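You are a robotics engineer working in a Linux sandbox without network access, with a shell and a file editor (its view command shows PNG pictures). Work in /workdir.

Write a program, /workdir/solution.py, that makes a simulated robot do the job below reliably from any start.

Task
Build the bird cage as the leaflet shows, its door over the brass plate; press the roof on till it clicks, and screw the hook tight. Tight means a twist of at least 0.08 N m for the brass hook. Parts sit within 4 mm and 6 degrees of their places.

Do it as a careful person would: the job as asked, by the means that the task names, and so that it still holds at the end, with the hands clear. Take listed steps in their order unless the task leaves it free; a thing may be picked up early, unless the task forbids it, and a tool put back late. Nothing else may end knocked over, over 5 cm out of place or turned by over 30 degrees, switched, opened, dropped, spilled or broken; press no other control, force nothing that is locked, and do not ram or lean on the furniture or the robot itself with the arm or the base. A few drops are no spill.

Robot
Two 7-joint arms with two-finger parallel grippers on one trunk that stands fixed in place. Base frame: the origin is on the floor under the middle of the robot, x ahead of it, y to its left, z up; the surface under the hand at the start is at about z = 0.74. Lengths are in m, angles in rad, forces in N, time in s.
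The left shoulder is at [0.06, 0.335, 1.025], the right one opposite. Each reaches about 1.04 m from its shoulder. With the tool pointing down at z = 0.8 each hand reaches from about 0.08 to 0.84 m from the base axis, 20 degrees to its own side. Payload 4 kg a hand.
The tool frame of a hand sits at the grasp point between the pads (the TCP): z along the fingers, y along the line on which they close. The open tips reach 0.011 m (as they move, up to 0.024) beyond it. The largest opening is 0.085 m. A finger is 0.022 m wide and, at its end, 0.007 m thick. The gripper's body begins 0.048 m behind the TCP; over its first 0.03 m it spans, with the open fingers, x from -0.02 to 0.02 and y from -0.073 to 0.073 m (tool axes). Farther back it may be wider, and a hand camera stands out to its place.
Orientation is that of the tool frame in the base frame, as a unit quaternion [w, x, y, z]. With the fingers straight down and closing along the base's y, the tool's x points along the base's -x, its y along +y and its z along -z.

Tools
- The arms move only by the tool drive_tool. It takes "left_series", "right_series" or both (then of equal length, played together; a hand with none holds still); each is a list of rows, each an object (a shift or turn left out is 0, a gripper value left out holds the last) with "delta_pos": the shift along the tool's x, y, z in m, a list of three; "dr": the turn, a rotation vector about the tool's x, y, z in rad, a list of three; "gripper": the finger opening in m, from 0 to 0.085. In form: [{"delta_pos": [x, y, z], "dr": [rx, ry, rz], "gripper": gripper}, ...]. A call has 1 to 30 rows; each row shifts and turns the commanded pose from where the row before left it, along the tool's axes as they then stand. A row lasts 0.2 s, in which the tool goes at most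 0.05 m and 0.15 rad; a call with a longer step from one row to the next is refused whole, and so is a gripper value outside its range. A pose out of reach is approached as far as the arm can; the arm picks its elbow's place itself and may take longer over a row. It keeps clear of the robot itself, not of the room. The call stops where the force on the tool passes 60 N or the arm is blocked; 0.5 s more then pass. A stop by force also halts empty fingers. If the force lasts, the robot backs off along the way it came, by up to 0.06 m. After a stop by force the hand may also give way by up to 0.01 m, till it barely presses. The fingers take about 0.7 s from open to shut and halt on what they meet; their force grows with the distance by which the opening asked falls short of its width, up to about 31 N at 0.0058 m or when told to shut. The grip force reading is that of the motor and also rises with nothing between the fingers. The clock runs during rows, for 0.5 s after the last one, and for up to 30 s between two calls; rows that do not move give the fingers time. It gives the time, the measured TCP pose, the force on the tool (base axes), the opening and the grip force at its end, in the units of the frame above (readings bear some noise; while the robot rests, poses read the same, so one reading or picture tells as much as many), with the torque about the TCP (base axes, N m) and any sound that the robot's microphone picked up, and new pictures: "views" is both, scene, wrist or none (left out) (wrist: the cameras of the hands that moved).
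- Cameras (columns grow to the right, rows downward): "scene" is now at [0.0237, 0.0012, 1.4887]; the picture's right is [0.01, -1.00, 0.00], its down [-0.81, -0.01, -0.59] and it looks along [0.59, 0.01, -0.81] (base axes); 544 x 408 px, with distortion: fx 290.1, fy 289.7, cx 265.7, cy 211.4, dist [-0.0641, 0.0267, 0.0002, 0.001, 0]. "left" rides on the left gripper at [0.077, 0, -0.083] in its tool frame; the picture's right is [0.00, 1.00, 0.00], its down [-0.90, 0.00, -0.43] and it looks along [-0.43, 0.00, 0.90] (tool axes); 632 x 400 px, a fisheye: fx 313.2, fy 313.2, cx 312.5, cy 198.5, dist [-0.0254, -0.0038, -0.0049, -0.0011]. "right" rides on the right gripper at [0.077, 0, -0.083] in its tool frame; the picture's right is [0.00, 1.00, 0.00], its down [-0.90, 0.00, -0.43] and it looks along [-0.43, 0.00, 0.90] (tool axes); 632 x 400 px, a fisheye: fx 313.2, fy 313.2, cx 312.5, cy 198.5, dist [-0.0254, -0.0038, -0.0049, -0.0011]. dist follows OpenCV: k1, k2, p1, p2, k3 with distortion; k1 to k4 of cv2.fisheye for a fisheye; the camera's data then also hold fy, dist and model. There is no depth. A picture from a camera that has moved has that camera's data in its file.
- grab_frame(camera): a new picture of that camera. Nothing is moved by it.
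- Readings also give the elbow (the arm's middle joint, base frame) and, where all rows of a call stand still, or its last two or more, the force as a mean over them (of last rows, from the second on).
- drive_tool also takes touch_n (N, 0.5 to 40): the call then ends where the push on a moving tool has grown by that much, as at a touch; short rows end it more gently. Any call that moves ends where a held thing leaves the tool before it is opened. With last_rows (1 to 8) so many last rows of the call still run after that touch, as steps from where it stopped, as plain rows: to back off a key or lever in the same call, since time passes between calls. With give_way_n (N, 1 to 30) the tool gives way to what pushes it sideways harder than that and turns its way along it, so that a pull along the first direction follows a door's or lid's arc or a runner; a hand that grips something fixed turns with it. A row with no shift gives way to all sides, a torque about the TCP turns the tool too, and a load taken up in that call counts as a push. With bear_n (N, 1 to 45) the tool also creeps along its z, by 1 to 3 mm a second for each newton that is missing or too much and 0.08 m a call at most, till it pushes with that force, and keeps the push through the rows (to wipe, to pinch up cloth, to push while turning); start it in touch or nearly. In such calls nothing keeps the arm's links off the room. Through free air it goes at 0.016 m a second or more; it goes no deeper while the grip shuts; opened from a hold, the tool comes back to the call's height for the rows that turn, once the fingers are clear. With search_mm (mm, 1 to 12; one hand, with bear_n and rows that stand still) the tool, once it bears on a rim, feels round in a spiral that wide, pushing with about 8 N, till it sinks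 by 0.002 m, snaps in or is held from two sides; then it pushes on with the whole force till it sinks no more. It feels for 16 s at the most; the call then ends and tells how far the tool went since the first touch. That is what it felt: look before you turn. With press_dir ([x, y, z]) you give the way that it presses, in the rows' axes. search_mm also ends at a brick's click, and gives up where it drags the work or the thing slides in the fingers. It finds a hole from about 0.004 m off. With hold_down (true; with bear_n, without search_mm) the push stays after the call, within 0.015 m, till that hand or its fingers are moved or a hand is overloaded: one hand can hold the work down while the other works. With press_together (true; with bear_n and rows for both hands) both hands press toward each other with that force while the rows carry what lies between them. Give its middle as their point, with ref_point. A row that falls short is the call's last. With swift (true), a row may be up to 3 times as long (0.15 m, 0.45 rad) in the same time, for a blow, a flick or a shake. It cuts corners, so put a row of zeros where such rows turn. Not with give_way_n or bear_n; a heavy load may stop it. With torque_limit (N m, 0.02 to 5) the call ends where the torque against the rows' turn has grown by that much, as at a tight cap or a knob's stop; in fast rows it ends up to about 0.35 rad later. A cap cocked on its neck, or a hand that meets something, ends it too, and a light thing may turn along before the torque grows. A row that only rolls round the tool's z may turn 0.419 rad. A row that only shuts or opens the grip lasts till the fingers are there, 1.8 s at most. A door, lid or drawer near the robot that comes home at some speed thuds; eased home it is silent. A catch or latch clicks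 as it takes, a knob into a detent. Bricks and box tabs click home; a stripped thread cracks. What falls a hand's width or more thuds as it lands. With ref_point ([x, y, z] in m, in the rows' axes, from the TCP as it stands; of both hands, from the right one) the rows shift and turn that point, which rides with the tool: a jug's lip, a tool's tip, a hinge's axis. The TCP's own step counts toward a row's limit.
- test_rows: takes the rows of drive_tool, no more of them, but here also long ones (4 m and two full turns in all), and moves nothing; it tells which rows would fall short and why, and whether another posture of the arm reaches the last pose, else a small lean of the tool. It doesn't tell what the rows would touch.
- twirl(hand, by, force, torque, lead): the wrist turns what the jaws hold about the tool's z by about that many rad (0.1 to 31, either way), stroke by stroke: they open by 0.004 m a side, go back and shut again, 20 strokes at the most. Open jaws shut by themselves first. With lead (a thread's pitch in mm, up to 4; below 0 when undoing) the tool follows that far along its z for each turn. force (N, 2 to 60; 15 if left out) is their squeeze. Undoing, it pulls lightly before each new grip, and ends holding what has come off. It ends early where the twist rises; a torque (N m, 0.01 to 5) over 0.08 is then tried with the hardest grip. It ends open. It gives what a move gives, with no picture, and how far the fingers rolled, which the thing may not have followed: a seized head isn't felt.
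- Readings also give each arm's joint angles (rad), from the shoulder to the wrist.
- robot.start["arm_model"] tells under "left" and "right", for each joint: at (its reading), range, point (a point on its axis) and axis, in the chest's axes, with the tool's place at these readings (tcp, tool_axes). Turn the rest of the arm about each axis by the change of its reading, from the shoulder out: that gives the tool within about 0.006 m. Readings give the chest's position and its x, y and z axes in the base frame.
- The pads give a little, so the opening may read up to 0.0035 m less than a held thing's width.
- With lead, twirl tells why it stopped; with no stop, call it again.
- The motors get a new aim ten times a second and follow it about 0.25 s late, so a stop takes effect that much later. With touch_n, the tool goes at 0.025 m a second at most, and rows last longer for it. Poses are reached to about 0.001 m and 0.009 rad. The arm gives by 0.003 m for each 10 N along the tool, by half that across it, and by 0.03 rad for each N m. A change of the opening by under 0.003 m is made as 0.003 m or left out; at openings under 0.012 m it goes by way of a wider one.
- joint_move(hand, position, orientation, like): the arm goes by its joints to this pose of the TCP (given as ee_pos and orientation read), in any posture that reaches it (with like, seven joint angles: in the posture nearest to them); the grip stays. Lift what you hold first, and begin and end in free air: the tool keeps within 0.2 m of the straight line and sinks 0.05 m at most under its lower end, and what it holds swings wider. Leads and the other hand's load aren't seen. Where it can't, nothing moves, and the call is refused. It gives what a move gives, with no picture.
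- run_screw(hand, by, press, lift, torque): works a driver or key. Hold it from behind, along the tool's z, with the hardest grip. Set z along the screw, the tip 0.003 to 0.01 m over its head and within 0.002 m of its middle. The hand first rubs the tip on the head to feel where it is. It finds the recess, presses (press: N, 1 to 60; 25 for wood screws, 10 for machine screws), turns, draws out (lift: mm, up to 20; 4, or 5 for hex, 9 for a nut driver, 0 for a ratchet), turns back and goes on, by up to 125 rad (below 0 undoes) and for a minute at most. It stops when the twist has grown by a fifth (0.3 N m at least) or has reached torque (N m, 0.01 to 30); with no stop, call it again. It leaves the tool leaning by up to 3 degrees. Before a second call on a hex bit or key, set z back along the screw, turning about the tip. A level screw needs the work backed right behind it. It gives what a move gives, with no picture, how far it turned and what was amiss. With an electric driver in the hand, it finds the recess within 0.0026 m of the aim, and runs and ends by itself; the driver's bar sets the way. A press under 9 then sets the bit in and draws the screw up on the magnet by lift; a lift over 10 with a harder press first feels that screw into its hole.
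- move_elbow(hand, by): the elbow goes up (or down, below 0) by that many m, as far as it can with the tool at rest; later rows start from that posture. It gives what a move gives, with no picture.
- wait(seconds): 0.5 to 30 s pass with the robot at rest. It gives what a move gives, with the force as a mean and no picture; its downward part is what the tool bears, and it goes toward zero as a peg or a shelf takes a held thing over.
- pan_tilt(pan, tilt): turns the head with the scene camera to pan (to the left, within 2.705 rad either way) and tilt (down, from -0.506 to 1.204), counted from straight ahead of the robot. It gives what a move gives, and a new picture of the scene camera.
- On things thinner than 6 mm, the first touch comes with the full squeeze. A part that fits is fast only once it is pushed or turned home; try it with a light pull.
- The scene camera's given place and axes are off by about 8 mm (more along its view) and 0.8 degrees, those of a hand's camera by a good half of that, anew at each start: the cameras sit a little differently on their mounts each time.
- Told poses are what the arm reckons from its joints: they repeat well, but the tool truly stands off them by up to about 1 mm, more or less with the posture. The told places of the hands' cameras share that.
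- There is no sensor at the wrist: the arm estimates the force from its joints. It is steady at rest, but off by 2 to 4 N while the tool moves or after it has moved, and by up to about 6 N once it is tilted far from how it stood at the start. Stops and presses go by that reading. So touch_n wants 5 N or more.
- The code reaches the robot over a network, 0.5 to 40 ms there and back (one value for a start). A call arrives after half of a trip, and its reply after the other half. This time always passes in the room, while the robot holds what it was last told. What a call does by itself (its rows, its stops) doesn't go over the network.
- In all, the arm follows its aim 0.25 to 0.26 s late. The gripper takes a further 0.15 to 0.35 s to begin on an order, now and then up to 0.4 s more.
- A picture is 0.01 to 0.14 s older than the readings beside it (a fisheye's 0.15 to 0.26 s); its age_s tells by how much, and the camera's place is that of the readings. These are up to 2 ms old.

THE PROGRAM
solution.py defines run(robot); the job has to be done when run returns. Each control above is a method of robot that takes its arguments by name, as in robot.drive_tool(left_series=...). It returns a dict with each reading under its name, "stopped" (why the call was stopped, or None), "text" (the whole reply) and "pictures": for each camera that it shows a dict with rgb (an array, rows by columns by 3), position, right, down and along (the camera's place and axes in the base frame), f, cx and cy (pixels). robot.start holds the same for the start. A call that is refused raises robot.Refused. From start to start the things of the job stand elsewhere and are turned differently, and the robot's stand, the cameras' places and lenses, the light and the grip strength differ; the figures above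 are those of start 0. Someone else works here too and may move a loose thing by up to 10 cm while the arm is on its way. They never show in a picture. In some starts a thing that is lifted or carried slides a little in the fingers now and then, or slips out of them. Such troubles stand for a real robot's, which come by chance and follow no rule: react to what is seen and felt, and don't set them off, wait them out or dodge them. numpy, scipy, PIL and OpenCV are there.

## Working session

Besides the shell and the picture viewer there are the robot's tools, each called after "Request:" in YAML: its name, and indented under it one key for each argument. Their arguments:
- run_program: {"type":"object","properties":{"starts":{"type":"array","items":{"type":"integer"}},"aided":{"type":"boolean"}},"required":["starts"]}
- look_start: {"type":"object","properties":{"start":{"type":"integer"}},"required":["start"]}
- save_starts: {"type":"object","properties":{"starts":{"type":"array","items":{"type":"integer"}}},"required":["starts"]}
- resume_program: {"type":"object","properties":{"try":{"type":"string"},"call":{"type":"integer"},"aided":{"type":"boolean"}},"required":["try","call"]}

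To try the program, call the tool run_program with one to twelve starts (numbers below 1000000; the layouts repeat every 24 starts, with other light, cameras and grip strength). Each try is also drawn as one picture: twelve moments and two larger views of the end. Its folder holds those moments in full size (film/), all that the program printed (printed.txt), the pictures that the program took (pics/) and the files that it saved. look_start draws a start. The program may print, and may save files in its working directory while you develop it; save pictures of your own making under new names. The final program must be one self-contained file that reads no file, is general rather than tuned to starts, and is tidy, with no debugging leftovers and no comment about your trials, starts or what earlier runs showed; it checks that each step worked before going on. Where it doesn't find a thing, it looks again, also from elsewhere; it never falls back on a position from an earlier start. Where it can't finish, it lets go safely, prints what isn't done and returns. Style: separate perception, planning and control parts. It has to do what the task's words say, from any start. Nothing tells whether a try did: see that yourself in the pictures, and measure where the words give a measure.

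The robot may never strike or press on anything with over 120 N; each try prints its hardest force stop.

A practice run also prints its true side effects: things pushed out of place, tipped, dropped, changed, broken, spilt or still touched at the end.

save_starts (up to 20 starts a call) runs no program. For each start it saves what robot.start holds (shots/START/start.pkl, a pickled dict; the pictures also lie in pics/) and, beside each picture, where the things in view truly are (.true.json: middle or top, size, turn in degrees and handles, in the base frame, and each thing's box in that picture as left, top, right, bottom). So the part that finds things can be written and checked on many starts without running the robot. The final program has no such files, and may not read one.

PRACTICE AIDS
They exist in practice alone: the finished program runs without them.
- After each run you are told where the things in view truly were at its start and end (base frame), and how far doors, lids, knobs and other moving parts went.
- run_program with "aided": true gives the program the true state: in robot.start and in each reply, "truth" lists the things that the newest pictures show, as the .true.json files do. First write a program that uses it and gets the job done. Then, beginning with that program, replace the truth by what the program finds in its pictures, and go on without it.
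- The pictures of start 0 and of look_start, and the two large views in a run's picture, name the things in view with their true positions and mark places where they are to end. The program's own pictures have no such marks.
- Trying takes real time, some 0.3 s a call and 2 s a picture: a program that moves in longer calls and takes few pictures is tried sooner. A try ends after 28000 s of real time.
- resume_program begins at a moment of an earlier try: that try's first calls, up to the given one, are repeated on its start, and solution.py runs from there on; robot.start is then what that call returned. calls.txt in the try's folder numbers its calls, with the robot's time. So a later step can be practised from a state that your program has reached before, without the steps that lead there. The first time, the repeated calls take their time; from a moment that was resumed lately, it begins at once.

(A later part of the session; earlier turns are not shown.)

Request:
run_program:
  starts: [72,73,74,75,76,77,78,79,80,81,82,83]
  aided: true

```text
start 72: the program ran to its end; ended at 1542 s after 670 calls; force stops 0; side effects: none; picture: runs/039_start72/film.png
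truly, at the start (base frame, m): side grille middle [0.72, 0.22, 0.832], turned -92.0 degrees; side grille middle [0.775, 0.218, 0.832], turned -92.0 degrees; back grille middle [0.844, 0.216, 0.832], turned -92.0 degrees; front grille middle [0.659, 0.222, 0.832], turned -92.0 degrees; sliding door middle [0.466, -0.299, 0.794], turned -90.0 degrees; floor pan middle [0.557, 0.195, 0.751], turned -89.0 degrees; wooden perch middle [0.511, 0.378, 0.772], turned -86.0 degrees; seed cup middle [0.48, -0.171, 0.755], turned -105.0 degrees; seed cup middle [0.55, -0.269, 0.755], turned -101.0 degrees; cage roof middle [0.728, -0.295, 0.771], turned -78.0 degrees; brass hook middle [0.476, -0.369, 0.79], turned 0.0 degrees; door holder middle [0.475, -0.324, 0.761], turned -90.0 degrees; perch holder middle [0.511, 0.378, 0.757], turned -86.0 degrees; cage frame middle [0.615, -0.02, 0.834], turned -90.0 degrees; grille holder middle [0.748, 0.219, 0.765], turned -92.0 degrees
truly, at the end (base frame, m): side grille middle [0.615, -0.107, 0.844], turned 0.0 degrees; side grille middle [0.616, 0.068, 0.844], turned 180.0 degrees; back grille middle [0.69, -0.02, 0.844], turned 90.0 degrees; front grille middle [0.515, -0.019, 0.844], turned -90.0 degrees; sliding door middle [0.505, -0.018, 0.822], turned -90.0 degrees; floor pan middle [0.614, -0.019, 0.769], turned -90.0 degrees; wooden perch middle [0.616, -0.02, 0.846], turned -90.0 degrees; seed cup middle [0.684, -0.062, 0.857], turned -93.0 degrees; seed cup middle [0.684, 0.023, 0.857], turned -179.0 degrees; cage roof middle [0.615, -0.02, 0.952], turned -90.0 degrees; brass hook middle [0.615, -0.02, 1.004], turned 2.0 degrees; door holder middle [0.475, -0.323, 0.761], turned -90.0 degrees; perch holder middle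 [0.511, 0.378, 0.757], turned -86.0 degrees
The floor pan is in place.
The first side grille is in place.
The second side grille is in place.
The back grille is in place.
The first seed cup is in place.
The second seed cup is in place.
The perch is in place.
The front grille is in place.
Trouble: the sliding door is not seen in the hand.
The sliding door is in place.
The roof is in place.
The hook is in place.
The cage is built, the roof has clicked and the hook is tight.

start 73: the program ran to its end; ended at 1525 s after 678 calls; force stops 0; side effects: none; picture: runs/039_start73/film.png
truly, at the start (base frame, m): side grille middle [0.735, 0.238, 0.832], turned -88.0 degrees; side grille middle [0.79, 0.24, 0.832], turned -88.0 degrees; back grille middle [0.858, 0.242, 0.832], turned -88.0 degrees; front grille middle [0.673, 0.235, 0.832], turned -88.0 degrees; sliding door middle [0.547, -0.389, 0.794], turned -108.0 degrees; floor pan middle [0.532, 0.204, 0.751], turned -90.0 degrees; wooden perch middle [0.574, 0.389, 0.772], turned -115.0 degrees; seed cup middle [0.467, -0.152, 0.755], turned -68.0 degrees; seed cup middle [0.573, -0.213, 0.755], turned -71.0 degrees; cage roof middle [0.72, -0.28, 0.771], turned -90.0 degrees; brass hook middle [0.534, -0.458, 0.79], turned -18.0 degrees; door holder middle [0.548, -0.415, 0.761], turned -108.0 degrees; cage frame middle [0.615, -0.02, 0.834], turned -90.0 degrees
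truly, at the end (base frame, m): side grille middle [0.615, -0.108, 0.844], turned 0.0 degrees; side grille middle [0.615, 0.069, 0.844], turned -180.0 degrees; back grille middle [0.689, -0.02, 0.844], turned 90.0 degrees; front grille middle [0.515, -0.019, 0.844], turned -90.0 degrees; sliding door middle [0.505, -0.019, 0.822], turned -90.0 degrees; floor pan middle [0.615, -0.019, 0.769], turned -90.0 degrees; wooden perch middle [0.616, -0.019, 0.846], turned -90.0 degrees; seed cup middle [0.684, -0.063, 0.857], turned -46.0 degrees; seed cup middle [0.684, 0.024, 0.857], turned -172.0 degrees; cage roof middle [0.615, -0.02, 0.952], turned -90.0 degrees; brass hook middle [0.615, -0.02, 1.004], turned 2.0 degrees; door holder middle [0.548, -0.415, 0.761], turned -108.0 degrees
The floor pan is in place.
The first side grille is in place.
The second side grille is in place.
The back grille is in place.
Trouble: the first seed cup is not where it was.
The first seed cup is in place.
The second seed cup is in place.
The perch is in place.
The front grille is in place.
The sliding door is in place.
The roof is in place.
The hook is in place.
The cage is built, the roof has clicked and the hook is tight.

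start 74: the program ran to its end; ended at 1471 s after 658 calls; force stops 0; side effects: none; picture: runs/039_start74/film.png
truly, at the start (base frame, m): side grille middle [0.713, 0.21, 0.832], turned -91.0 degrees; side grille middle [0.768, 0.209, 0.832], turned -91.0 degrees; back grille middle [0.837, 0.207, 0.832], turned -91.0 degrees; front grille middle [0.652, 0.211, 0.832], turned -91.0 degrees; sliding door middle [0.503, -0.381, 0.794], turned -85.0 degrees; floor pan middle [0.533, 0.192, 0.751], turned -93.0 degrees; wooden perch middle [0.539, 0.378, 0.772], turned -66.0 degrees; seed cup middle [0.542, -0.197, 0.755], turned -92.0 degrees; seed cup middle [0.461, -0.15, 0.755], turned -70.0 degrees; cage roof middle [0.701, -0.264, 0.771], turned -90.0 degrees; brass hook middle [0.518, -0.45, 0.79], turned 5.0 degrees; cage frame middle [0.615, -0.02, 0.834], turned -90.0 degrees; perch holder middle [0.539, 0.378, 0.757], turned -66.0 degrees; door holder middle [0.514, -0.405, 0.761], turned -85.0 degrees
truly, at the end (base frame, m): side grille middle [0.612, -0.113, 0.844], turned -1.0 degrees; side grille middle [0.617, 0.063, 0.844], turned 179.0 degrees; back grille middle [0.689, -0.026, 0.844], turned 89.0 degrees; front grille middle [0.514, -0.022, 0.844], turned -91.0 degrees; sliding door middle [0.504, -0.021, 0.822], turned -92.0 degrees; floor pan middle [0.615, -0.024, 0.769], turned -91.0 degrees; wooden perch middle [0.615, -0.024, 0.846], turned -91.0 degrees; seed cup middle [0.683, -0.068, 0.857], turned 129.0 degrees; seed cup middle [0.685, 0.017, 0.857], turned -164.0 degrees; cage roof middle [0.614, -0.024, 0.952], turned -91.0 degrees; brass hook middle [0.614, -0.024, 1.004], turned -2.0 degrees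; door holder middle [0.514, -0.406, 0.761], turned -85.0 degrees; perch holder middle [0.539, 0.378, 0.757], turned -66.0 degrees
The floor pan is in place.
The first side grille is in place.
The second side grille is in place.
The back grille is in place.
The first seed cup is in place.
The second seed cup is in place.
The perch is in place.
The front grille is in place.
The sliding door is in place.
The roof is in place.
The hook is in place.
The cage is built, the roof has clicked and the hook is tight.

start 75: the program ran to its end; ended at 1426 s after 657 calls; force stops 0; side effects: none; picture: runs/039_start75/film.png
truly, at the start (base frame, m): side grille middle [0.752, 0.228, 0.832], turned -83.0 degrees; side grille middle [0.806, 0.235, 0.832], turned -83.0 degrees; back grille middle [0.874, 0.243, 0.832], turned -83.0 degrees; front grille middle [0.69, 0.221, 0.832], turned -83.0 degrees; sliding door middle [0.49, -0.328, 0.794], turned -97.0 degrees; floor pan middle [0.545, 0.191, 0.751], turned -80.0 degrees; wooden perch middle [0.506, 0.38, 0.772], turned -74.0 degrees; seed cup middle [0.538, -0.191, 0.755], turned -88.0 degrees; seed cup middle [0.466, -0.14, 0.755], turned -93.0 degrees; cage roof middle [0.722, -0.27, 0.771], turned -97.0 degrees; brass hook middle [0.491, -0.399, 0.79], turned -7.0 degrees; door holder middle [0.496, -0.354, 0.761], turned -97.0 degrees; perch holder middle [0.506, 0.38, 0.757], turned -74.0 degrees; cage frame middle [0.615, -0.02, 0.834], turned -90.0 degrees; grille holder middle [0.779, 0.232, 0.765], turned -83.0 degrees
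truly, at the end (base frame, m): side grille middle [0.612, -0.106, 0.844], turned -1.0 degrees; side grille middle [0.615, 0.069, 0.844], turned 179.0 degrees; back grille middle [0.688, -0.02, 0.844], turned 89.0 degrees; front grille middle [0.513, -0.016, 0.844], turned -91.0 degrees; sliding door middle [0.503, -0.016, 0.822], turned -91.0 degrees; floor pan middle [0.613, -0.019, 0.769], turned -91.0 degrees; wooden perch middle [0.614, -0.018, 0.846], turned -91.0 degrees; seed cup middle [0.684, 0.023, 0.857], turned -176.0 degrees; seed cup middle [0.683, -0.063, 0.857], turned -74.0 degrees; cage roof middle [0.613, -0.018, 0.952], turned -91.0 degrees; brass hook middle [0.614, -0.018, 1.004], turned 1.0 degrees; door holder middle [0.496, -0.353, 0.761], turned -97.0 degrees; perch holder middle [0.507, 0.38, 0.757], turned -74.0 degrees
The floor pan is in place.
The first side grille is in place.
The second side grille is in place.
The back grille is in place.
The first seed cup is in place.
The second seed cup is in place.
The perch is in place.
The front grille is in place.
The sliding door is in place.
The roof is in place.
The hook is in place.
The cage is built, the roof has clicked and the hook is tight.

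start 76: the program ran to its end; ended at 1438 s after 644 calls; force stops 0; side effects: none; picture: runs/039_start76/film.png
truly, at the start (base frame, m): side grille middle [0.767, 0.283, 0.832], turned -108.0 degrees; side grille middle [0.819, 0.266, 0.832], turned -108.0 degrees; back grille middle [0.884, 0.246, 0.832], turned -108.0 degrees; front grille middle [0.708, 0.302, 0.832], turned -108.0 degrees; sliding door middle [0.465, -0.344, 0.794], turned -94.0 degrees; floor pan middle [0.532, 0.179, 0.751], turned -90.0 degrees; wooden perch middle [0.514, 0.388, 0.772], turned -101.0 degrees; seed cup middle [0.468, -0.116, 0.755], turned -91.0 degrees; seed cup middle [0.481, -0.211, 0.755], turned -68.0 degrees; cage roof middle [0.703, -0.267, 0.771], turned -82.0 degrees; brass hook middle [0.47, -0.414, 0.79], turned -4.0 degrees; door holder middle [0.473, -0.369, 0.761], turned -94.0 degrees; cage frame middle [0.615, -0.02, 0.834], turned -90.0 degrees
truly, at the end (base frame, m): side grille middle [0.615, -0.109, 0.844], turned 0.0 degrees; side grille middle [0.615, 0.068, 0.844], turned -180.0 degrees; back grille middle [0.69, -0.021, 0.844], turned 90.0 degrees; front grille middle [0.515, -0.021, 0.844], turned -90.0 degrees; sliding door middle [0.505, -0.021, 0.822], turned -90.0 degrees; floor pan middle [0.615, -0.021, 0.769], turned -90.0 degrees; wooden perch middle [0.615, -0.02, 0.846], turned -90.0 degrees; seed cup middle [0.686, 0.022, 0.857], turned -24.0 degrees; seed cup middle [0.685, -0.064, 0.857], turned -38.0 degrees; cage roof middle [0.615, -0.02, 0.952], turned -90.0 degrees; brass hook middle [0.615, -0.02, 1.004], turned 2.0 degrees; door holder middle [0.473, -0.37, 0.761], turned -94.0 degrees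; perch holder middle [0.514, 0.388, 0.757], turned -101.0 degrees
The floor pan is in place.
The first side grille is in place.
The second side grille is in place.
The back grille is in place.
The first seed cup is in place.
The second seed cup is in place.
The perch is in place.
The front grille is in place.
The sliding door is in place.
The roof is in place.
The hook is in place.
The cage is built, the roof has clicked and the hook is tight.

start 77: the program ran to its end; ended at 1934 s after 938 calls; force stops 0; side effects: none; picture: runs/039_start77/film.png
truly, at the start (base frame, m): side grille middle [0.751, 0.284, 0.832], turned -79.0 degrees; side grille middle [0.805, 0.294, 0.832], turned -79.0 degrees; back grille middle [0.872, 0.307, 0.832], turned -79.0 degrees; front grille middle [0.69, 0.272, 0.832], turned -79.0 degrees; sliding door middle [0.513, -0.331, 0.794], turned -93.0 degrees; floor pan middle [0.517, 0.188, 0.751], turned -84.0 degrees; wooden perch middle [0.5, 0.38, 0.772], turned -115.0 degrees; seed cup middle [0.53, -0.178, 0.755], turned -87.0 degrees; seed cup middle [0.497, -0.255, 0.755], turned -94.0 degrees; cage roof middle [0.706, -0.275, 0.771], turned -96.0 degrees; brass hook middle [0.519, -0.401, 0.79], turned -3.0 degrees; door holder middle [0.521, -0.356, 0.761], turned -93.0 degrees; cage frame middle [0.615, -0.02, 0.834], turned -90.0 degrees
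truly, at the end (base frame, m): side grille middle [0.615, -0.109, 0.844], turned 0.0 degrees; side grille middle [0.617, 0.067, 0.844], turned 180.0 degrees; back grille middle [0.856, 0.428, 0.83], turned -87.0 degrees; front grille middle [0.683, 0.289, 0.832], turned -84.0 degrees; sliding door middle [0.513, -0.331, 0.794], turned -93.0 degrees; floor pan middle [0.616, -0.022, 0.769], turned -90.0 degrees; wooden perch middle [0.5, 0.38, 0.772], turned -115.0 degrees; seed cup middle [0.53, -0.178, 0.755], turned -87.0 degrees; seed cup middle [0.497, -0.255, 0.755], turned -94.0 degrees; cage roof middle [0.706, -0.275, 0.771], turned -96.0 degrees; brass hook middle [0.519, -0.401, 0.79], turned -3.0 degrees; perch holder middle [0.5, 0.38, 0.757], turned -115.0 degrees; door holder middle [0.521, -0.356, 0.761], turned -93.0 degrees
The floor pan is in place.
The first side grille is in place.
The second side grille is in place.
Trouble: the back grille does not go in.
Trouble: the back grille is not seen in the hand.
Trouble: the back grille is not found.
Not done: back grille, first seed cup, second seed cup, perch, front grille, sliding door, roof, hook.

start 78: the program ran to its end; ended at 1467 s after 660 calls; force stops 0; side effects: none; picture: runs/039_start78/film.png
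truly, at the start (base frame, m): side grille middle [0.733, 0.233, 0.832], turned -101.0 degrees; side grille middle [0.787, 0.222, 0.832], turned -101.0 degrees; back grille middle [0.854, 0.209, 0.832], turned -101.0 degrees; front grille middle [0.673, 0.245, 0.832], turned -101.0 degrees; sliding door middle [0.535, -0.385, 0.794], turned -92.0 degrees; floor pan middle [0.55, 0.19, 0.751], turned -90.0 degrees; wooden perch middle [0.539, 0.373, 0.772], turned -108.0 degrees; seed cup middle [0.46, -0.158, 0.755], turned -93.0 degrees; seed cup middle [0.552, -0.244, 0.755], turned -124.0 degrees; cage roof middle [0.72, -0.292, 0.771], turned -89.0 degrees; brass hook middle [0.541, -0.456, 0.79], turned -2.0 degrees; door holder middle [0.543, -0.411, 0.761], turned -92.0 degrees; cage frame middle [0.615, -0.02, 0.834], turned -90.0 degrees
truly, at the end (base frame, m): side grille middle [0.616, -0.108, 0.844], turned 0.0 degrees; side grille middle [0.615, 0.067, 0.844], turned 180.0 degrees; back grille middle [0.69, -0.02, 0.844], turned 90.0 degrees; front grille middle [0.515, -0.02, 0.844], turned -90.0 degrees; sliding door middle [0.506, -0.02, 0.822], turned -90.0 degrees; floor pan middle [0.615, -0.021, 0.769], turned -90.0 degrees; wooden perch middle [0.616, -0.02, 0.846], turned -90.0 degrees; seed cup middle [0.685, -0.063, 0.857], turned -64.0 degrees; seed cup middle [0.686, 0.023, 0.857], turned 155.0 degrees; cage roof middle [0.615, -0.02, 0.952], turned -90.0 degrees; brass hook middle [0.615, -0.02, 1.004], turned 1.0 degrees; perch holder middle [0.539, 0.373, 0.757], turned -108.0 degrees; door holder middle [0.543, -0.411, 0.761], turned -92.0 degrees
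The floor pan is in place.
The first side grille is in place.
The second side grille is in place.
The back grille is in place.
The first seed cup is in place.
The second seed cup is in place.
The perch is in place.
The front grille is in place.
The sliding door is in place.
Trouble: the roof is not where it was.
The roof is in place.
The hook is in place.
The cage is built, the roof has clicked and the hook is tight.

start 79: the program ran to its end; ended at 1412 s after 625 calls; force stops 0; side effects: none; picture: runs/039_start79/film.png
truly, at the start (base frame, m): side grille middle [0.723, 0.251, 0.832], turned -98.0 degrees; side grille middle [0.777, 0.243, 0.832], turned -98.0 degrees; back grille middle [0.845, 0.234, 0.832], turned -98.0 degrees; front grille middle [0.662, 0.259, 0.832], turned -98.0 degrees; sliding door middle [0.462, -0.252, 0.794], turned -96.0 degrees; floor pan middle [0.536, 0.187, 0.751], turned -92.0 degrees; wooden perch middle [0.539, 0.392, 0.772], turned -89.0 degrees; seed cup middle [0.571, -0.176, 0.755], turned -92.0 degrees; seed cup middle [0.577, -0.281, 0.755], turned -85.0 degrees; cage roof middle [0.73, -0.27, 0.771], turned -86.0 degrees; brass hook middle [0.464, -0.322, 0.79], turned -6.0 degrees; door holder middle [0.468, -0.278, 0.761], turned -96.0 degrees; perch holder middle [0.539, 0.392, 0.757], turned -89.0 degrees; cage frame middle [0.615, -0.02, 0.834], turned -90.0 degrees; grille holder middle [0.751, 0.247, 0.765], turned -98.0 degrees
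truly, at the end (base frame, m): side grille middle [0.616, -0.108, 0.844], turned 0.0 degrees; side grille middle [0.616, 0.068, 0.844], turned -180.0 degrees; back grille middle [0.69, -0.02, 0.844], turned 90.0 degrees; front grille middle [0.515, -0.019, 0.844], turned -90.0 degrees; sliding door middle [0.505, -0.019, 0.822], turned -90.0 degrees; floor pan middle [0.614, -0.019, 0.769], turned -90.0 degrees; wooden perch middle [0.616, -0.018, 0.846], turned -90.0 degrees; seed cup middle [0.685, 0.022, 0.857], turned -175.0 degrees; seed cup middle [0.686, -0.064, 0.857], turned -175.0 degrees; cage roof middle [0.615, -0.02, 0.952], turned -90.0 degrees; brass hook middle [0.615, -0.02, 1.004], turned 3.0 degrees; door holder middle [0.468, -0.277, 0.761], turned -95.0 degrees; perch holder middle [0.539, 0.392, 0.757], turned -89.0 degrees
The floor pan is in place.
The first side grille is in place.
The second side grille is in place.
The back grille is in place.
The first seed cup is in place.
The second seed cup is in place.
The perch is in place.
The front grille is in place.
The sliding door is in place.
The roof is in place.
The hook is in place.
The cage is built, the roof has clicked and the hook is tight.

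start 80: the program ran to its end; ended at 1795 s after 796 calls; force stops 0; side effects: none; picture: runs/039_start80/film.png
truly, at the start (base frame, m): side grille middle [0.725, 0.255, 0.832], turned -98.0 degrees; side grille middle [0.779, 0.247, 0.832], turned -98.0 degrees; back grille middle [0.847, 0.237, 0.832], turned -98.0 degrees; front grille middle [0.664, 0.263, 0.832], turned -98.0 degrees; sliding door middle [0.519, -0.37, 0.794], turned -90.0 degrees; floor pan middle [0.529, 0.183, 0.751], turned -85.0 degrees; wooden perch middle [0.551, 0.375, 0.772], turned -63.0 degrees; seed cup middle [0.553, -0.17, 0.755], turned -87.0 degrees; seed cup middle [0.477, -0.247, 0.755], turned -125.0 degrees; cage roof middle [0.71, -0.262, 0.771], turned -94.0 degrees; brass hook middle [0.529, -0.44, 0.79], turned 0.0 degrees; perch holder middle [0.551, 0.375, 0.757], turned -63.0 degrees; door holder middle [0.529, -0.395, 0.761], turned -90.0 degrees; grille holder middle [0.752, 0.251, 0.765], turned -98.0 degrees; cage frame middle [0.615, -0.02, 0.834], turned -90.0 degrees
truly, at the end (base frame, m): side grille middle [0.615, -0.108, 0.844], turned 0.0 degrees; side grille middle [0.615, 0.068, 0.844], turned 180.0 degrees; back grille middle [0.69, -0.02, 0.844], turned 90.0 degrees; front grille middle [0.515, -0.019, 0.844], turned -90.0 degrees; sliding door middle [0.505, -0.019, 0.822], turned -90.0 degrees; floor pan middle [0.615, -0.02, 0.769], turned 0.0 degrees; wooden perch middle [0.615, -0.019, 0.846], turned -90.0 degrees; seed cup middle [0.684, 0.023, 0.857], turned -175.0 degrees; seed cup middle [0.685, -0.063, 0.857], turned -75.0 degrees; cage roof middle [0.615, -0.02, 0.952], turned -90.0 degrees; brass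 hook middle [0.615, -0.02, 1.004], turned 3.0 degrees; door holder middle [0.528, -0.393, 0.761], turned -90.0 degrees; perch holder middle [0.552, 0.375, 0.757], turned -62.0 degrees
Trouble: the floor pan slipped out of the fingers.
Trouble: the floor pan has shifted too far in the fingers.
The floor pan is in place.
The first side grille is in place.
The second side grille is in place.
The back grille is in place.
The first seed cup is in place.
The second seed cup is in place.
The perch is in place.
The front grille is in place.
The sliding door is in place.
The roof is in place.
The hook is in place.
The cage is built, the roof has clicked and the hook is tight.

start 81: the program ran to its end; ended at 1491 s after 659 calls; force stops 0; side effects: none; picture: runs/039_start81/film.png
truly, at the start (base frame, m): side grille middle [0.746, 0.266, 0.832], turned -63.0 degrees; side grille middle [0.796, 0.29, 0.832], turned -63.0 degrees; back grille middle [0.857, 0.321, 0.832], turned -63.0 degrees; front grille middle [0.691, 0.238, 0.832], turned -63.0 degrees; sliding door middle [0.466, -0.34, 0.794], turned -83.0 degrees; floor pan middle [0.526, 0.187, 0.751], turned -80.0 degrees; wooden perch middle [0.531, 0.378, 0.772], turned -70.0 degrees; seed cup middle [0.486, -0.167, 0.755], turned -68.0 degrees; seed cup middle [0.459, -0.24, 0.755], turned -93.0 degrees; cage roof middle [0.705, -0.288, 0.771], turned -88.0 degrees; brass hook middle [0.484, -0.408, 0.79], turned 7.0 degrees; door holder middle [0.478, -0.364, 0.761], turned -83.0 degrees; cage frame middle [0.615, -0.02, 0.834], turned -90.0 degrees
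truly, at the end (base frame, m): side grille middle [0.615, -0.104, 0.844], turned 2.0 degrees; side grille middle [0.607, 0.072, 0.844], turned -178.0 degrees; back grille middle [0.685, -0.013, 0.844], turned 92.0 degrees; front grille middle [0.511, -0.019, 0.844], turned -88.0 degrees; sliding door middle [0.501, -0.02, 0.822], turned -88.0 degrees; floor pan middle [0.611, -0.016, 0.769], turned -88.0 degrees; wooden perch middle [0.611, -0.015, 0.846], turned -88.0 degrees; seed cup middle [0.679, 0.03, 0.857], turned -152.0 degrees; seed cup middle [0.683, -0.056, 0.857], turned -40.0 degrees; cage roof middle [0.611, -0.016, 0.952], turned -88.0 degrees; brass hook middle [0.611, -0.016, 1.004], turned 4.0 degrees; door holder middle [0.478, -0.363, 0.761], turned -83.0 degrees; perch holder middle [0.531, 0.378, 0.757], turned -70.0 degrees
The floor pan is in place.
The first side grille is in place.
The second side grille is in place.
The back grille is in place.
The first seed cup is in place.
The second seed cup is in place.
Trouble: the perch is not where it was.
The perch is in place.
The front grille is in place.
The sliding door is in place.
The roof is in place.
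Trouble: the hook is not seen in its place.
Not done: hook.

start 82: the program ran to its end; ended at 1556 s after 730 calls; force stops 0; side effects: none; picture: runs/039_start82/film.png
truly, at the start (base frame, m): side grille middle [0.724, 0.259, 0.832], turned -83.0 degrees; side grille middle [0.778, 0.265, 0.832], turned -83.0 degrees; back grille middle [0.846, 0.273, 0.832], turned -83.0 degrees; front grille middle [0.662, 0.252, 0.832], turned -83.0 degrees; sliding door middle [0.509, -0.363, 0.794], turned -126.0 degrees; floor pan middle [0.532, 0.18, 0.751], turned -87.0 degrees; wooden perch middle [0.503, 0.368, 0.772], turned -66.0 degrees; seed cup middle [0.512, -0.167, 0.755], turned -108.0 degrees; seed cup middle [0.517, -0.278, 0.755], turned -63.0 degrees; cage roof middle [0.693, -0.291, 0.771], turned -92.0 degrees; brass hook middle [0.476, -0.425, 0.79], turned -36.0 degrees; cage frame middle [0.615, -0.02, 0.834], turned -90.0 degrees; door holder middle [0.502, -0.388, 0.761], turned -126.0 degrees
truly, at the end (base frame, m): side grille middle [0.615, -0.108, 0.844], turned 0.0 degrees; side grille middle [0.616, 0.068, 0.844], turned 180.0 degrees; back grille middle [0.82, 0.335, 0.859], turned -83.0 degrees; front grille middle [0.666, 0.257, 0.832], turned -85.0 degrees; sliding door middle [0.509, -0.363, 0.794], turned -126.0 degrees; floor pan middle [0.616, -0.02, 0.769], turned -90.0 degrees; wooden perch middle [0.503, 0.368, 0.772], turned -66.0 degrees; seed cup middle [0.512, -0.167, 0.755], turned -108.0 degrees; seed cup middle [0.517, -0.278, 0.755], turned -63.0 degrees; cage roof middle [0.693, -0.291, 0.771], turned -92.0 degrees; brass hook middle [0.476, -0.425, 0.79], turned -36.0 degrees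; door holder middle [0.502, -0.388, 0.761], turned -126.0 degrees; perch holder middle [0.503, 0.368, 0.757], turned -66.0 degrees
The floor pan is in place.
The first side grille is in place.
The second side grille is in place.
Trouble: the back grille is not seen in the hand.
Trouble: the back grille is not found.
Not done: back grille, first seed cup, second seed cup, perch, front grille, sliding door, roof, hook.

start 83: the program ran to its end; ended at 1383 s after 635 calls; force stops 0; side effects: none; picture: runs/039_start83/film.png
truly, at the start (base frame, m): side grille middle [0.732, 0.247, 0.832], turned -99.0 degrees; side grille middle [0.787, 0.239, 0.832], turned -99.0 degrees; back grille middle [0.854, 0.229, 0.832], turned -99.0 degrees; front grille middle [0.671, 0.257, 0.832], turned -99.0 degrees; sliding door middle [0.515, -0.345, 0.794], turned -99.0 degrees; floor pan middle [0.551, 0.183, 0.751], turned -84.0 degrees; wooden perch middle [0.485, 0.384, 0.772], turned -107.0 degrees; seed cup middle [0.463, -0.163, 0.755], turned -66.0 degrees; seed cup middle [0.564, -0.167, 0.755], turned -91.0 degrees; cage roof middle [0.716, -0.314, 0.771], turned -88.0 degrees; brass hook middle [0.513, -0.416, 0.79], turned -9.0 degrees; door holder middle [0.52, -0.371, 0.761], turned -99.0 degrees; cage frame middle [0.615, -0.02, 0.834], turned -90.0 degrees; perch holder middle [0.485, 0.384, 0.757], turned -107.0 degrees
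truly, at the end (base frame, m): side grille middle [0.615, -0.107, 0.844], turned 1.0 degrees; side grille middle [0.613, 0.069, 0.844], turned -179.0 degrees; back grille middle [0.688, -0.019, 0.844], turned 91.0 degrees; front grille middle [0.514, -0.019, 0.844], turned -89.0 degrees; sliding door middle [0.504, -0.019, 0.822], turned -89.0 degrees; floor pan middle [0.614, -0.019, 0.769], turned -89.0 degrees; wooden perch middle [0.614, -0.019, 0.846], turned -89.0 degrees; seed cup middle [0.683, 0.025, 0.857], turned -163.0 degrees; seed cup middle [0.684, -0.062, 0.857], turned 143.0 degrees; cage roof middle [0.614, -0.019, 0.952], turned -89.0 degrees; brass hook middle [0.614, -0.019, 1.004], turned 1.0 degrees; perch holder middle [0.484, 0.384, 0.757], turned -106.0 degrees; door holder middle [0.52, -0.371, 0.761], turned -99.0 degrees
The floor pan is in place.
The first side grille is in place.
The second side grille is in place.
The back grille is in place.
The first seed cup is in place.
The second seed cup is in place.
The perch is in place.
The front grille is in place.
The sliding door is in place.
The roof is in place.
The hook is in place.
The cage is built, the roof has clicked and the hook is tight.
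```

```bash
cd /workdir; cat dev/lg.sh; cat dev/debug.py; grep -n "==" runs/039_start77/log.txt | head -40
```

```text
#!/bin/bash
# lg.sh RUN[sSTART] [from-pattern] [width]: compact log
r=${1%%s*}; s='*'; [[ $1 == *s* ]] && s=start${1##*s}
f=$(ls -d /workdir/runs/$(printf %03d $r)_$s)/log.txt
sed -E 's/ q \[[^]]*\]//; s/ +/ /g' $f | awk -v p="$2" 'p==""||s||$0~p{s=1;print}' | grep -v ' p[0-9][0-9][0-9] ' | cut -c1-${3:-170}


# ---------------------------------------------------------------- development only
import pickle, time, sys, traceback
np.set_printoptions(suppress=True, precision=2, linewidth=200)
_log = open('log.txt', 'w')
def log(*a): print(*a, file=_log, flush=True)
def mmdeg(T): return untwist(T) / spread(1, 1, 1, 1, 1, 1)
def xyzyaw(T): return 'None' if T is None else '(%.4f %.4f %.4f y%.2f t%.2f)' % (*T[:3, 3], yaw_of(T), tilt_of(T))
_KN = {'time', 'chest position', 'chest axes', 'head pan, tilt', 'truth'}
DEV = {'calls': 0, 'pics': 0, 'truth': {}, 'tag': '', 'things': None}
_call = Rig.call
def _dev_call(self, control, tries=1, **a):
    DEV['calls'] += 1
    try: r = _call(self, control, **a)
    except Trouble as e: log('   REFUSED', e, {k: np.round(v, 3) for k, v in a.items() if k in ('position', 'orientation', 'like')}); r = e
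    if isinstance(r, Trouble):
        if tries > 1: return _dev_call(self, control, tries - 1, **a)
        raise r
    extra = [l for l in r['text'].split('\n') if l.split(':')[0] not in _KN and not l.startswith(('left_', 'right_', 'picture')) and 'joints allow' not in l]
    if control == 'grab_frame':
        cam = a['camera']; d = dict(r['pictures'][cam]); d['cam'] = cam; d['truth'] = r.get('truth'); d['tag'] = DEV['tag']
        d['state'] = {k: v for k, v in self.readings.items() if k not in ('pictures', 'arm_model', 'truth')}
        if DEV['things']: d['things'] = {t.name: t.pose for t in DEV['things']}
        name = 'p%03d' % DEV['pics']; DEV['pics'] += 1; DEV['last'] = d
        pickle.dump(d, open(name + '.pkl', 'wb')); log('  #%d' % DEV['calls'], name, cam, DEV['tag'])
    elif control != 'wait':
        for h in ('left', 'right'):
            if a.get('hand') == h or h + '_series' in a:
                opts = {k: v for k, v in a.items() if k not in ('hand', 'position', 'orientation', 'like') and 'series' not in k}
                log('  #%d' % DEV['calls'], h[0], control[:5], len(a.get(h + '_series', [])), opts or '', r[h + '_ee_pos'], 'F', r[h + '_contact_force'], r[h + '_torque'], 'w', r[h + '_gripper_width'],
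                    'q', np.array(r[h + '_joint angles']), 'ey %.2f' % r[h + '_elbow'][1], 't', r['time'])
    if extra and control != 'grab_frame': log('      >>', ' | '.join(extra)[:400])
    return r
Rig.call = _dev_call
def snap(arm, tag):
    DEV['tag'] = tag; p = arm.look(); DEV['tag'] = ''; return p
def _wrap(cls, name, before=None, after=None):
    f = getattr(cls, name)
    def g(self, *a, **k):
        if before: before(self, *a, **k)
        t = time.process_time(); r = f(self, *a, **k)
        if after: after(self, r, time.process_time() - t, *a, **k)
        return r
    setattr(cls, name, g)
def _fit_done(fit, r, t, *a, **k):
    if DEV.get('quiet'): return
    out = []
    for item, six in zip(fit.free, (fit.state * fit.scale).reshape(-1, 6)):
        if not isinstance(item, Picture): out.append('%s %s' % (item.name, np.round(six / spread(1, 1, 1, 1, 1, 1), 1)))
    sup = ' '.join('%s:' % th.name + '/'.join('%.2f' % fit.support(th, p) for p in fit.pictures) for th in fit.targets)
    log('     FIT', sup, '|', ' '.join(out), 'n', sum(len(t.points) for t in fit.traces))
    ims = []
    for P in fit.pictures:
        im = P.data['rgb']; im = np.clip(im * min(2.0, 110 / np.median(im)), 0, 255).astype(np.uint8); im = cv2.resize(im, None, fx=2, fy=2, interpolation=cv2.INTER_CUBIC)
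        for tr, f in zip(fit.traces, fit.found):
            if tr.picture is P:
                for p, ok in zip((P.project(apply(tr.thing.pose, tr.points))[0] + .5) * 2 - .5, f): cv2.circle(im, (int(p[0] * 16), int(p[1] * 16)), 16, (0, 255, 0) if ok else (255, 0, 0), -1, cv2.LINE_AA, 4)
        ims.append(im[::-1, ::-1] if P.data['down'][2] > 0 else im)
    DEV['fits'] = DEV.get('fits', 0) + 1
    if len({i.shape for i in ims}) == 1: cv2.imwrite('f%03d_p%03d.jpg' % (DEV['fits'], DEV['pics'] - 1), np.vstack(ims)[:, :, ::-1])
_wrap(Fit, 'refine', after=_fit_done)
for _n in ('run', 'lift', 'take_over', 'carry_over', 'insert', 'put_back', 'check'):
    _wrap(Handling, _n, before=lambda self, *a, _n=_n, **k: (log('==', _n, self.part.name, '%s cost %.1f %s' % (self.arm.side, self.plan.cost, 'RELAY' if self.plan.relay else '') if _n == 'run' else ''), DEV.update(tag=_n + ' ' + self.part.name)))
_wrap(Job, 'install', before=lambda self, step: dump(self))
_wrap(Job, 'drag_rack', before=lambda self, *a: (log('== drag', xyzyaw(self.scene.rack.pose)), DEV.update(tag='drag')), after=lambda self, r, t, *a: log('     DRAGGED', r, xyzyaw(self.scene.rack.pose)))
_wrap(Crew, 'look_around', before=lambda self, *a: (log('== look_around'), DEV.update(tag='around')))
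_wrap(Crew, 'find_again', before=lambda self, *a: (dump(DEV['job']), log('== find_again'), DEV.update(tag='again')))
_wrap(Crew, 'look_about', before=lambda self, *a: (log('== look_about', *a), DEV.update(tag='about')))
_wrap(Scene, 'find_fallen', before=lambda *a: DEV.update(quiet=True), after=lambda self, r, t, thing, pics: (DEV.update(quiet=False), log('     FALLEN', thing.name, r, apply(thing.pose, thing.shape.middle).round(3).tolist(), xyzyaw(thing.pose), self.company(thing)[0].name, '%.1fs' % t)))
_wrap(Scene, 'find', before=lambda *a: DEV.update(quiet=True), after=lambda self, r, t, thing, pics: (DEV.update(quiet=False), log('     FIND', thing.name, len(r), xyzyaw(thing.pose), '%.1fs' % t)))
_wrap(Arm, 'bring', before=lambda self, place, step, *a, **k: log('     BRING', np.round(mmdeg(inverse(place) @ self.load.pose), 2)) if step < 0.01 else 0)
_wrap(Handling, 'sight', after=lambda self, r, t, *a, **k: log('     HOLD', np.round(mmdeg(self.arm.hold @ self.plan.grip), 1), '%.1fs' % t))
_wrap(Route, 'end_cost', after=lambda self, r, t, *a: log('     ENDCOST %.1f' % r) if DEV['tag'].startswith('carry_over') else 0)
_wrap(Handling, 'lower', after=lambda self, r, t, *a, **k: log('     LOWERED', r, np.round(mmdeg(inverse(self.goal()) @ self.part.pose), 2)))
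_wrap(Handling, 'check', after=lambda self, r, t, place: log('     CHECK', self.part.name, np.round(mmdeg(inverse(place()) @ self.part.pose), 2), xyzyaw(self.part.pose)))
_wrap(Job, '__init__', after=lambda self, r, t, robot: DEV.update(things=self.scene.things, job=self))
def _trouble(self, *a): Exception.__init__(self, *a); log('TROUBLE', *a, '#%d' % DEV['calls'])
Trouble.__init__ = _trouble
def dump(job):
    s = job.scene
    st = {'poses': {t.name: t.pose for t in s.things}, 'holders': {h.name: [p.name for p in ps] for h, ps in s.holders.items()}, 'cams': {k: a.camera.pose for k, a in job.crew.arms.items()},
          'grey': {k: a.camera.grey for k, a in job.crew.arms.items()}, 'back': {k: a.way_back for k, a in job.crew.arms.items()}, 'fallen': {t.name: p for t, p in s.fallen.items()}, 'rack_home': job.rack_home, 'left': len(job.steps)}
    pickle.dump(st, open('state_%03d.pkl' % DEV['calls'], 'wb'))
def restore(job, st):
    s = job.scene; by = {t.name: t for t in s.things}; A = lambda p: None if p is None else np.array(p)
    for n, p in st['poses'].items(): by[n].pose = A(p)
    s.holders = {by[h]: [by[p] for p in ps] for h, ps in st['holders'].items()}
    for k, p in st['cams'].items(): job.crew.arms[k].camera.pose = A(p); job.crew.arms[k].way_back = A(st['back'][k]); job.crew.arms[k].camera.grey = np.array(st['grey'][k], np.float32)
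    s.fallen = {by[n]: A(p) for n, p in st.get('fallen', {}).items()}
    job.rack_home = A(st['rack_home']); job.steps = job.steps[len(job.steps) - st['left']:]
47:== run floor pan left cost 3.4 
58:== lift floor pan 
60:== carry_over floor pan 
78:== insert floor pan 
104:== check floor pan 
112:== run first side grille left cost 5.6 
137:== lift first side grille 
139:== carry_over first side grille 
159:== insert first side grille 
186:== check first side grille 
191:== drag (0.7786 0.2894 0.7400 y-79.27 t0.00)
224:== run second side grille left cost 2.5 
243:== lift second side grille 
245:== carry_over second side grille 
265:== insert second side grille 
292:== check second side grille 
297:== run back grille left cost 5.7 
318:== lift back grille 
320:== carry_over back grille 
359:== insert back grille 
892:== put_back back grille 
903:== find_again
927:== run back grille left cost 5.5 
944:== lift back grille 
946:== carry_over back grille 
972:== insert back grille 
1141:== put_back back grille 
1152:== find_again
1195:== look_about [0.82 0.23 0.78]
1256:== look_about [0.82 0.23 0.78]
1299:== drag (0.7800 0.2888 0.7400 y-137.30 t0.00)
```

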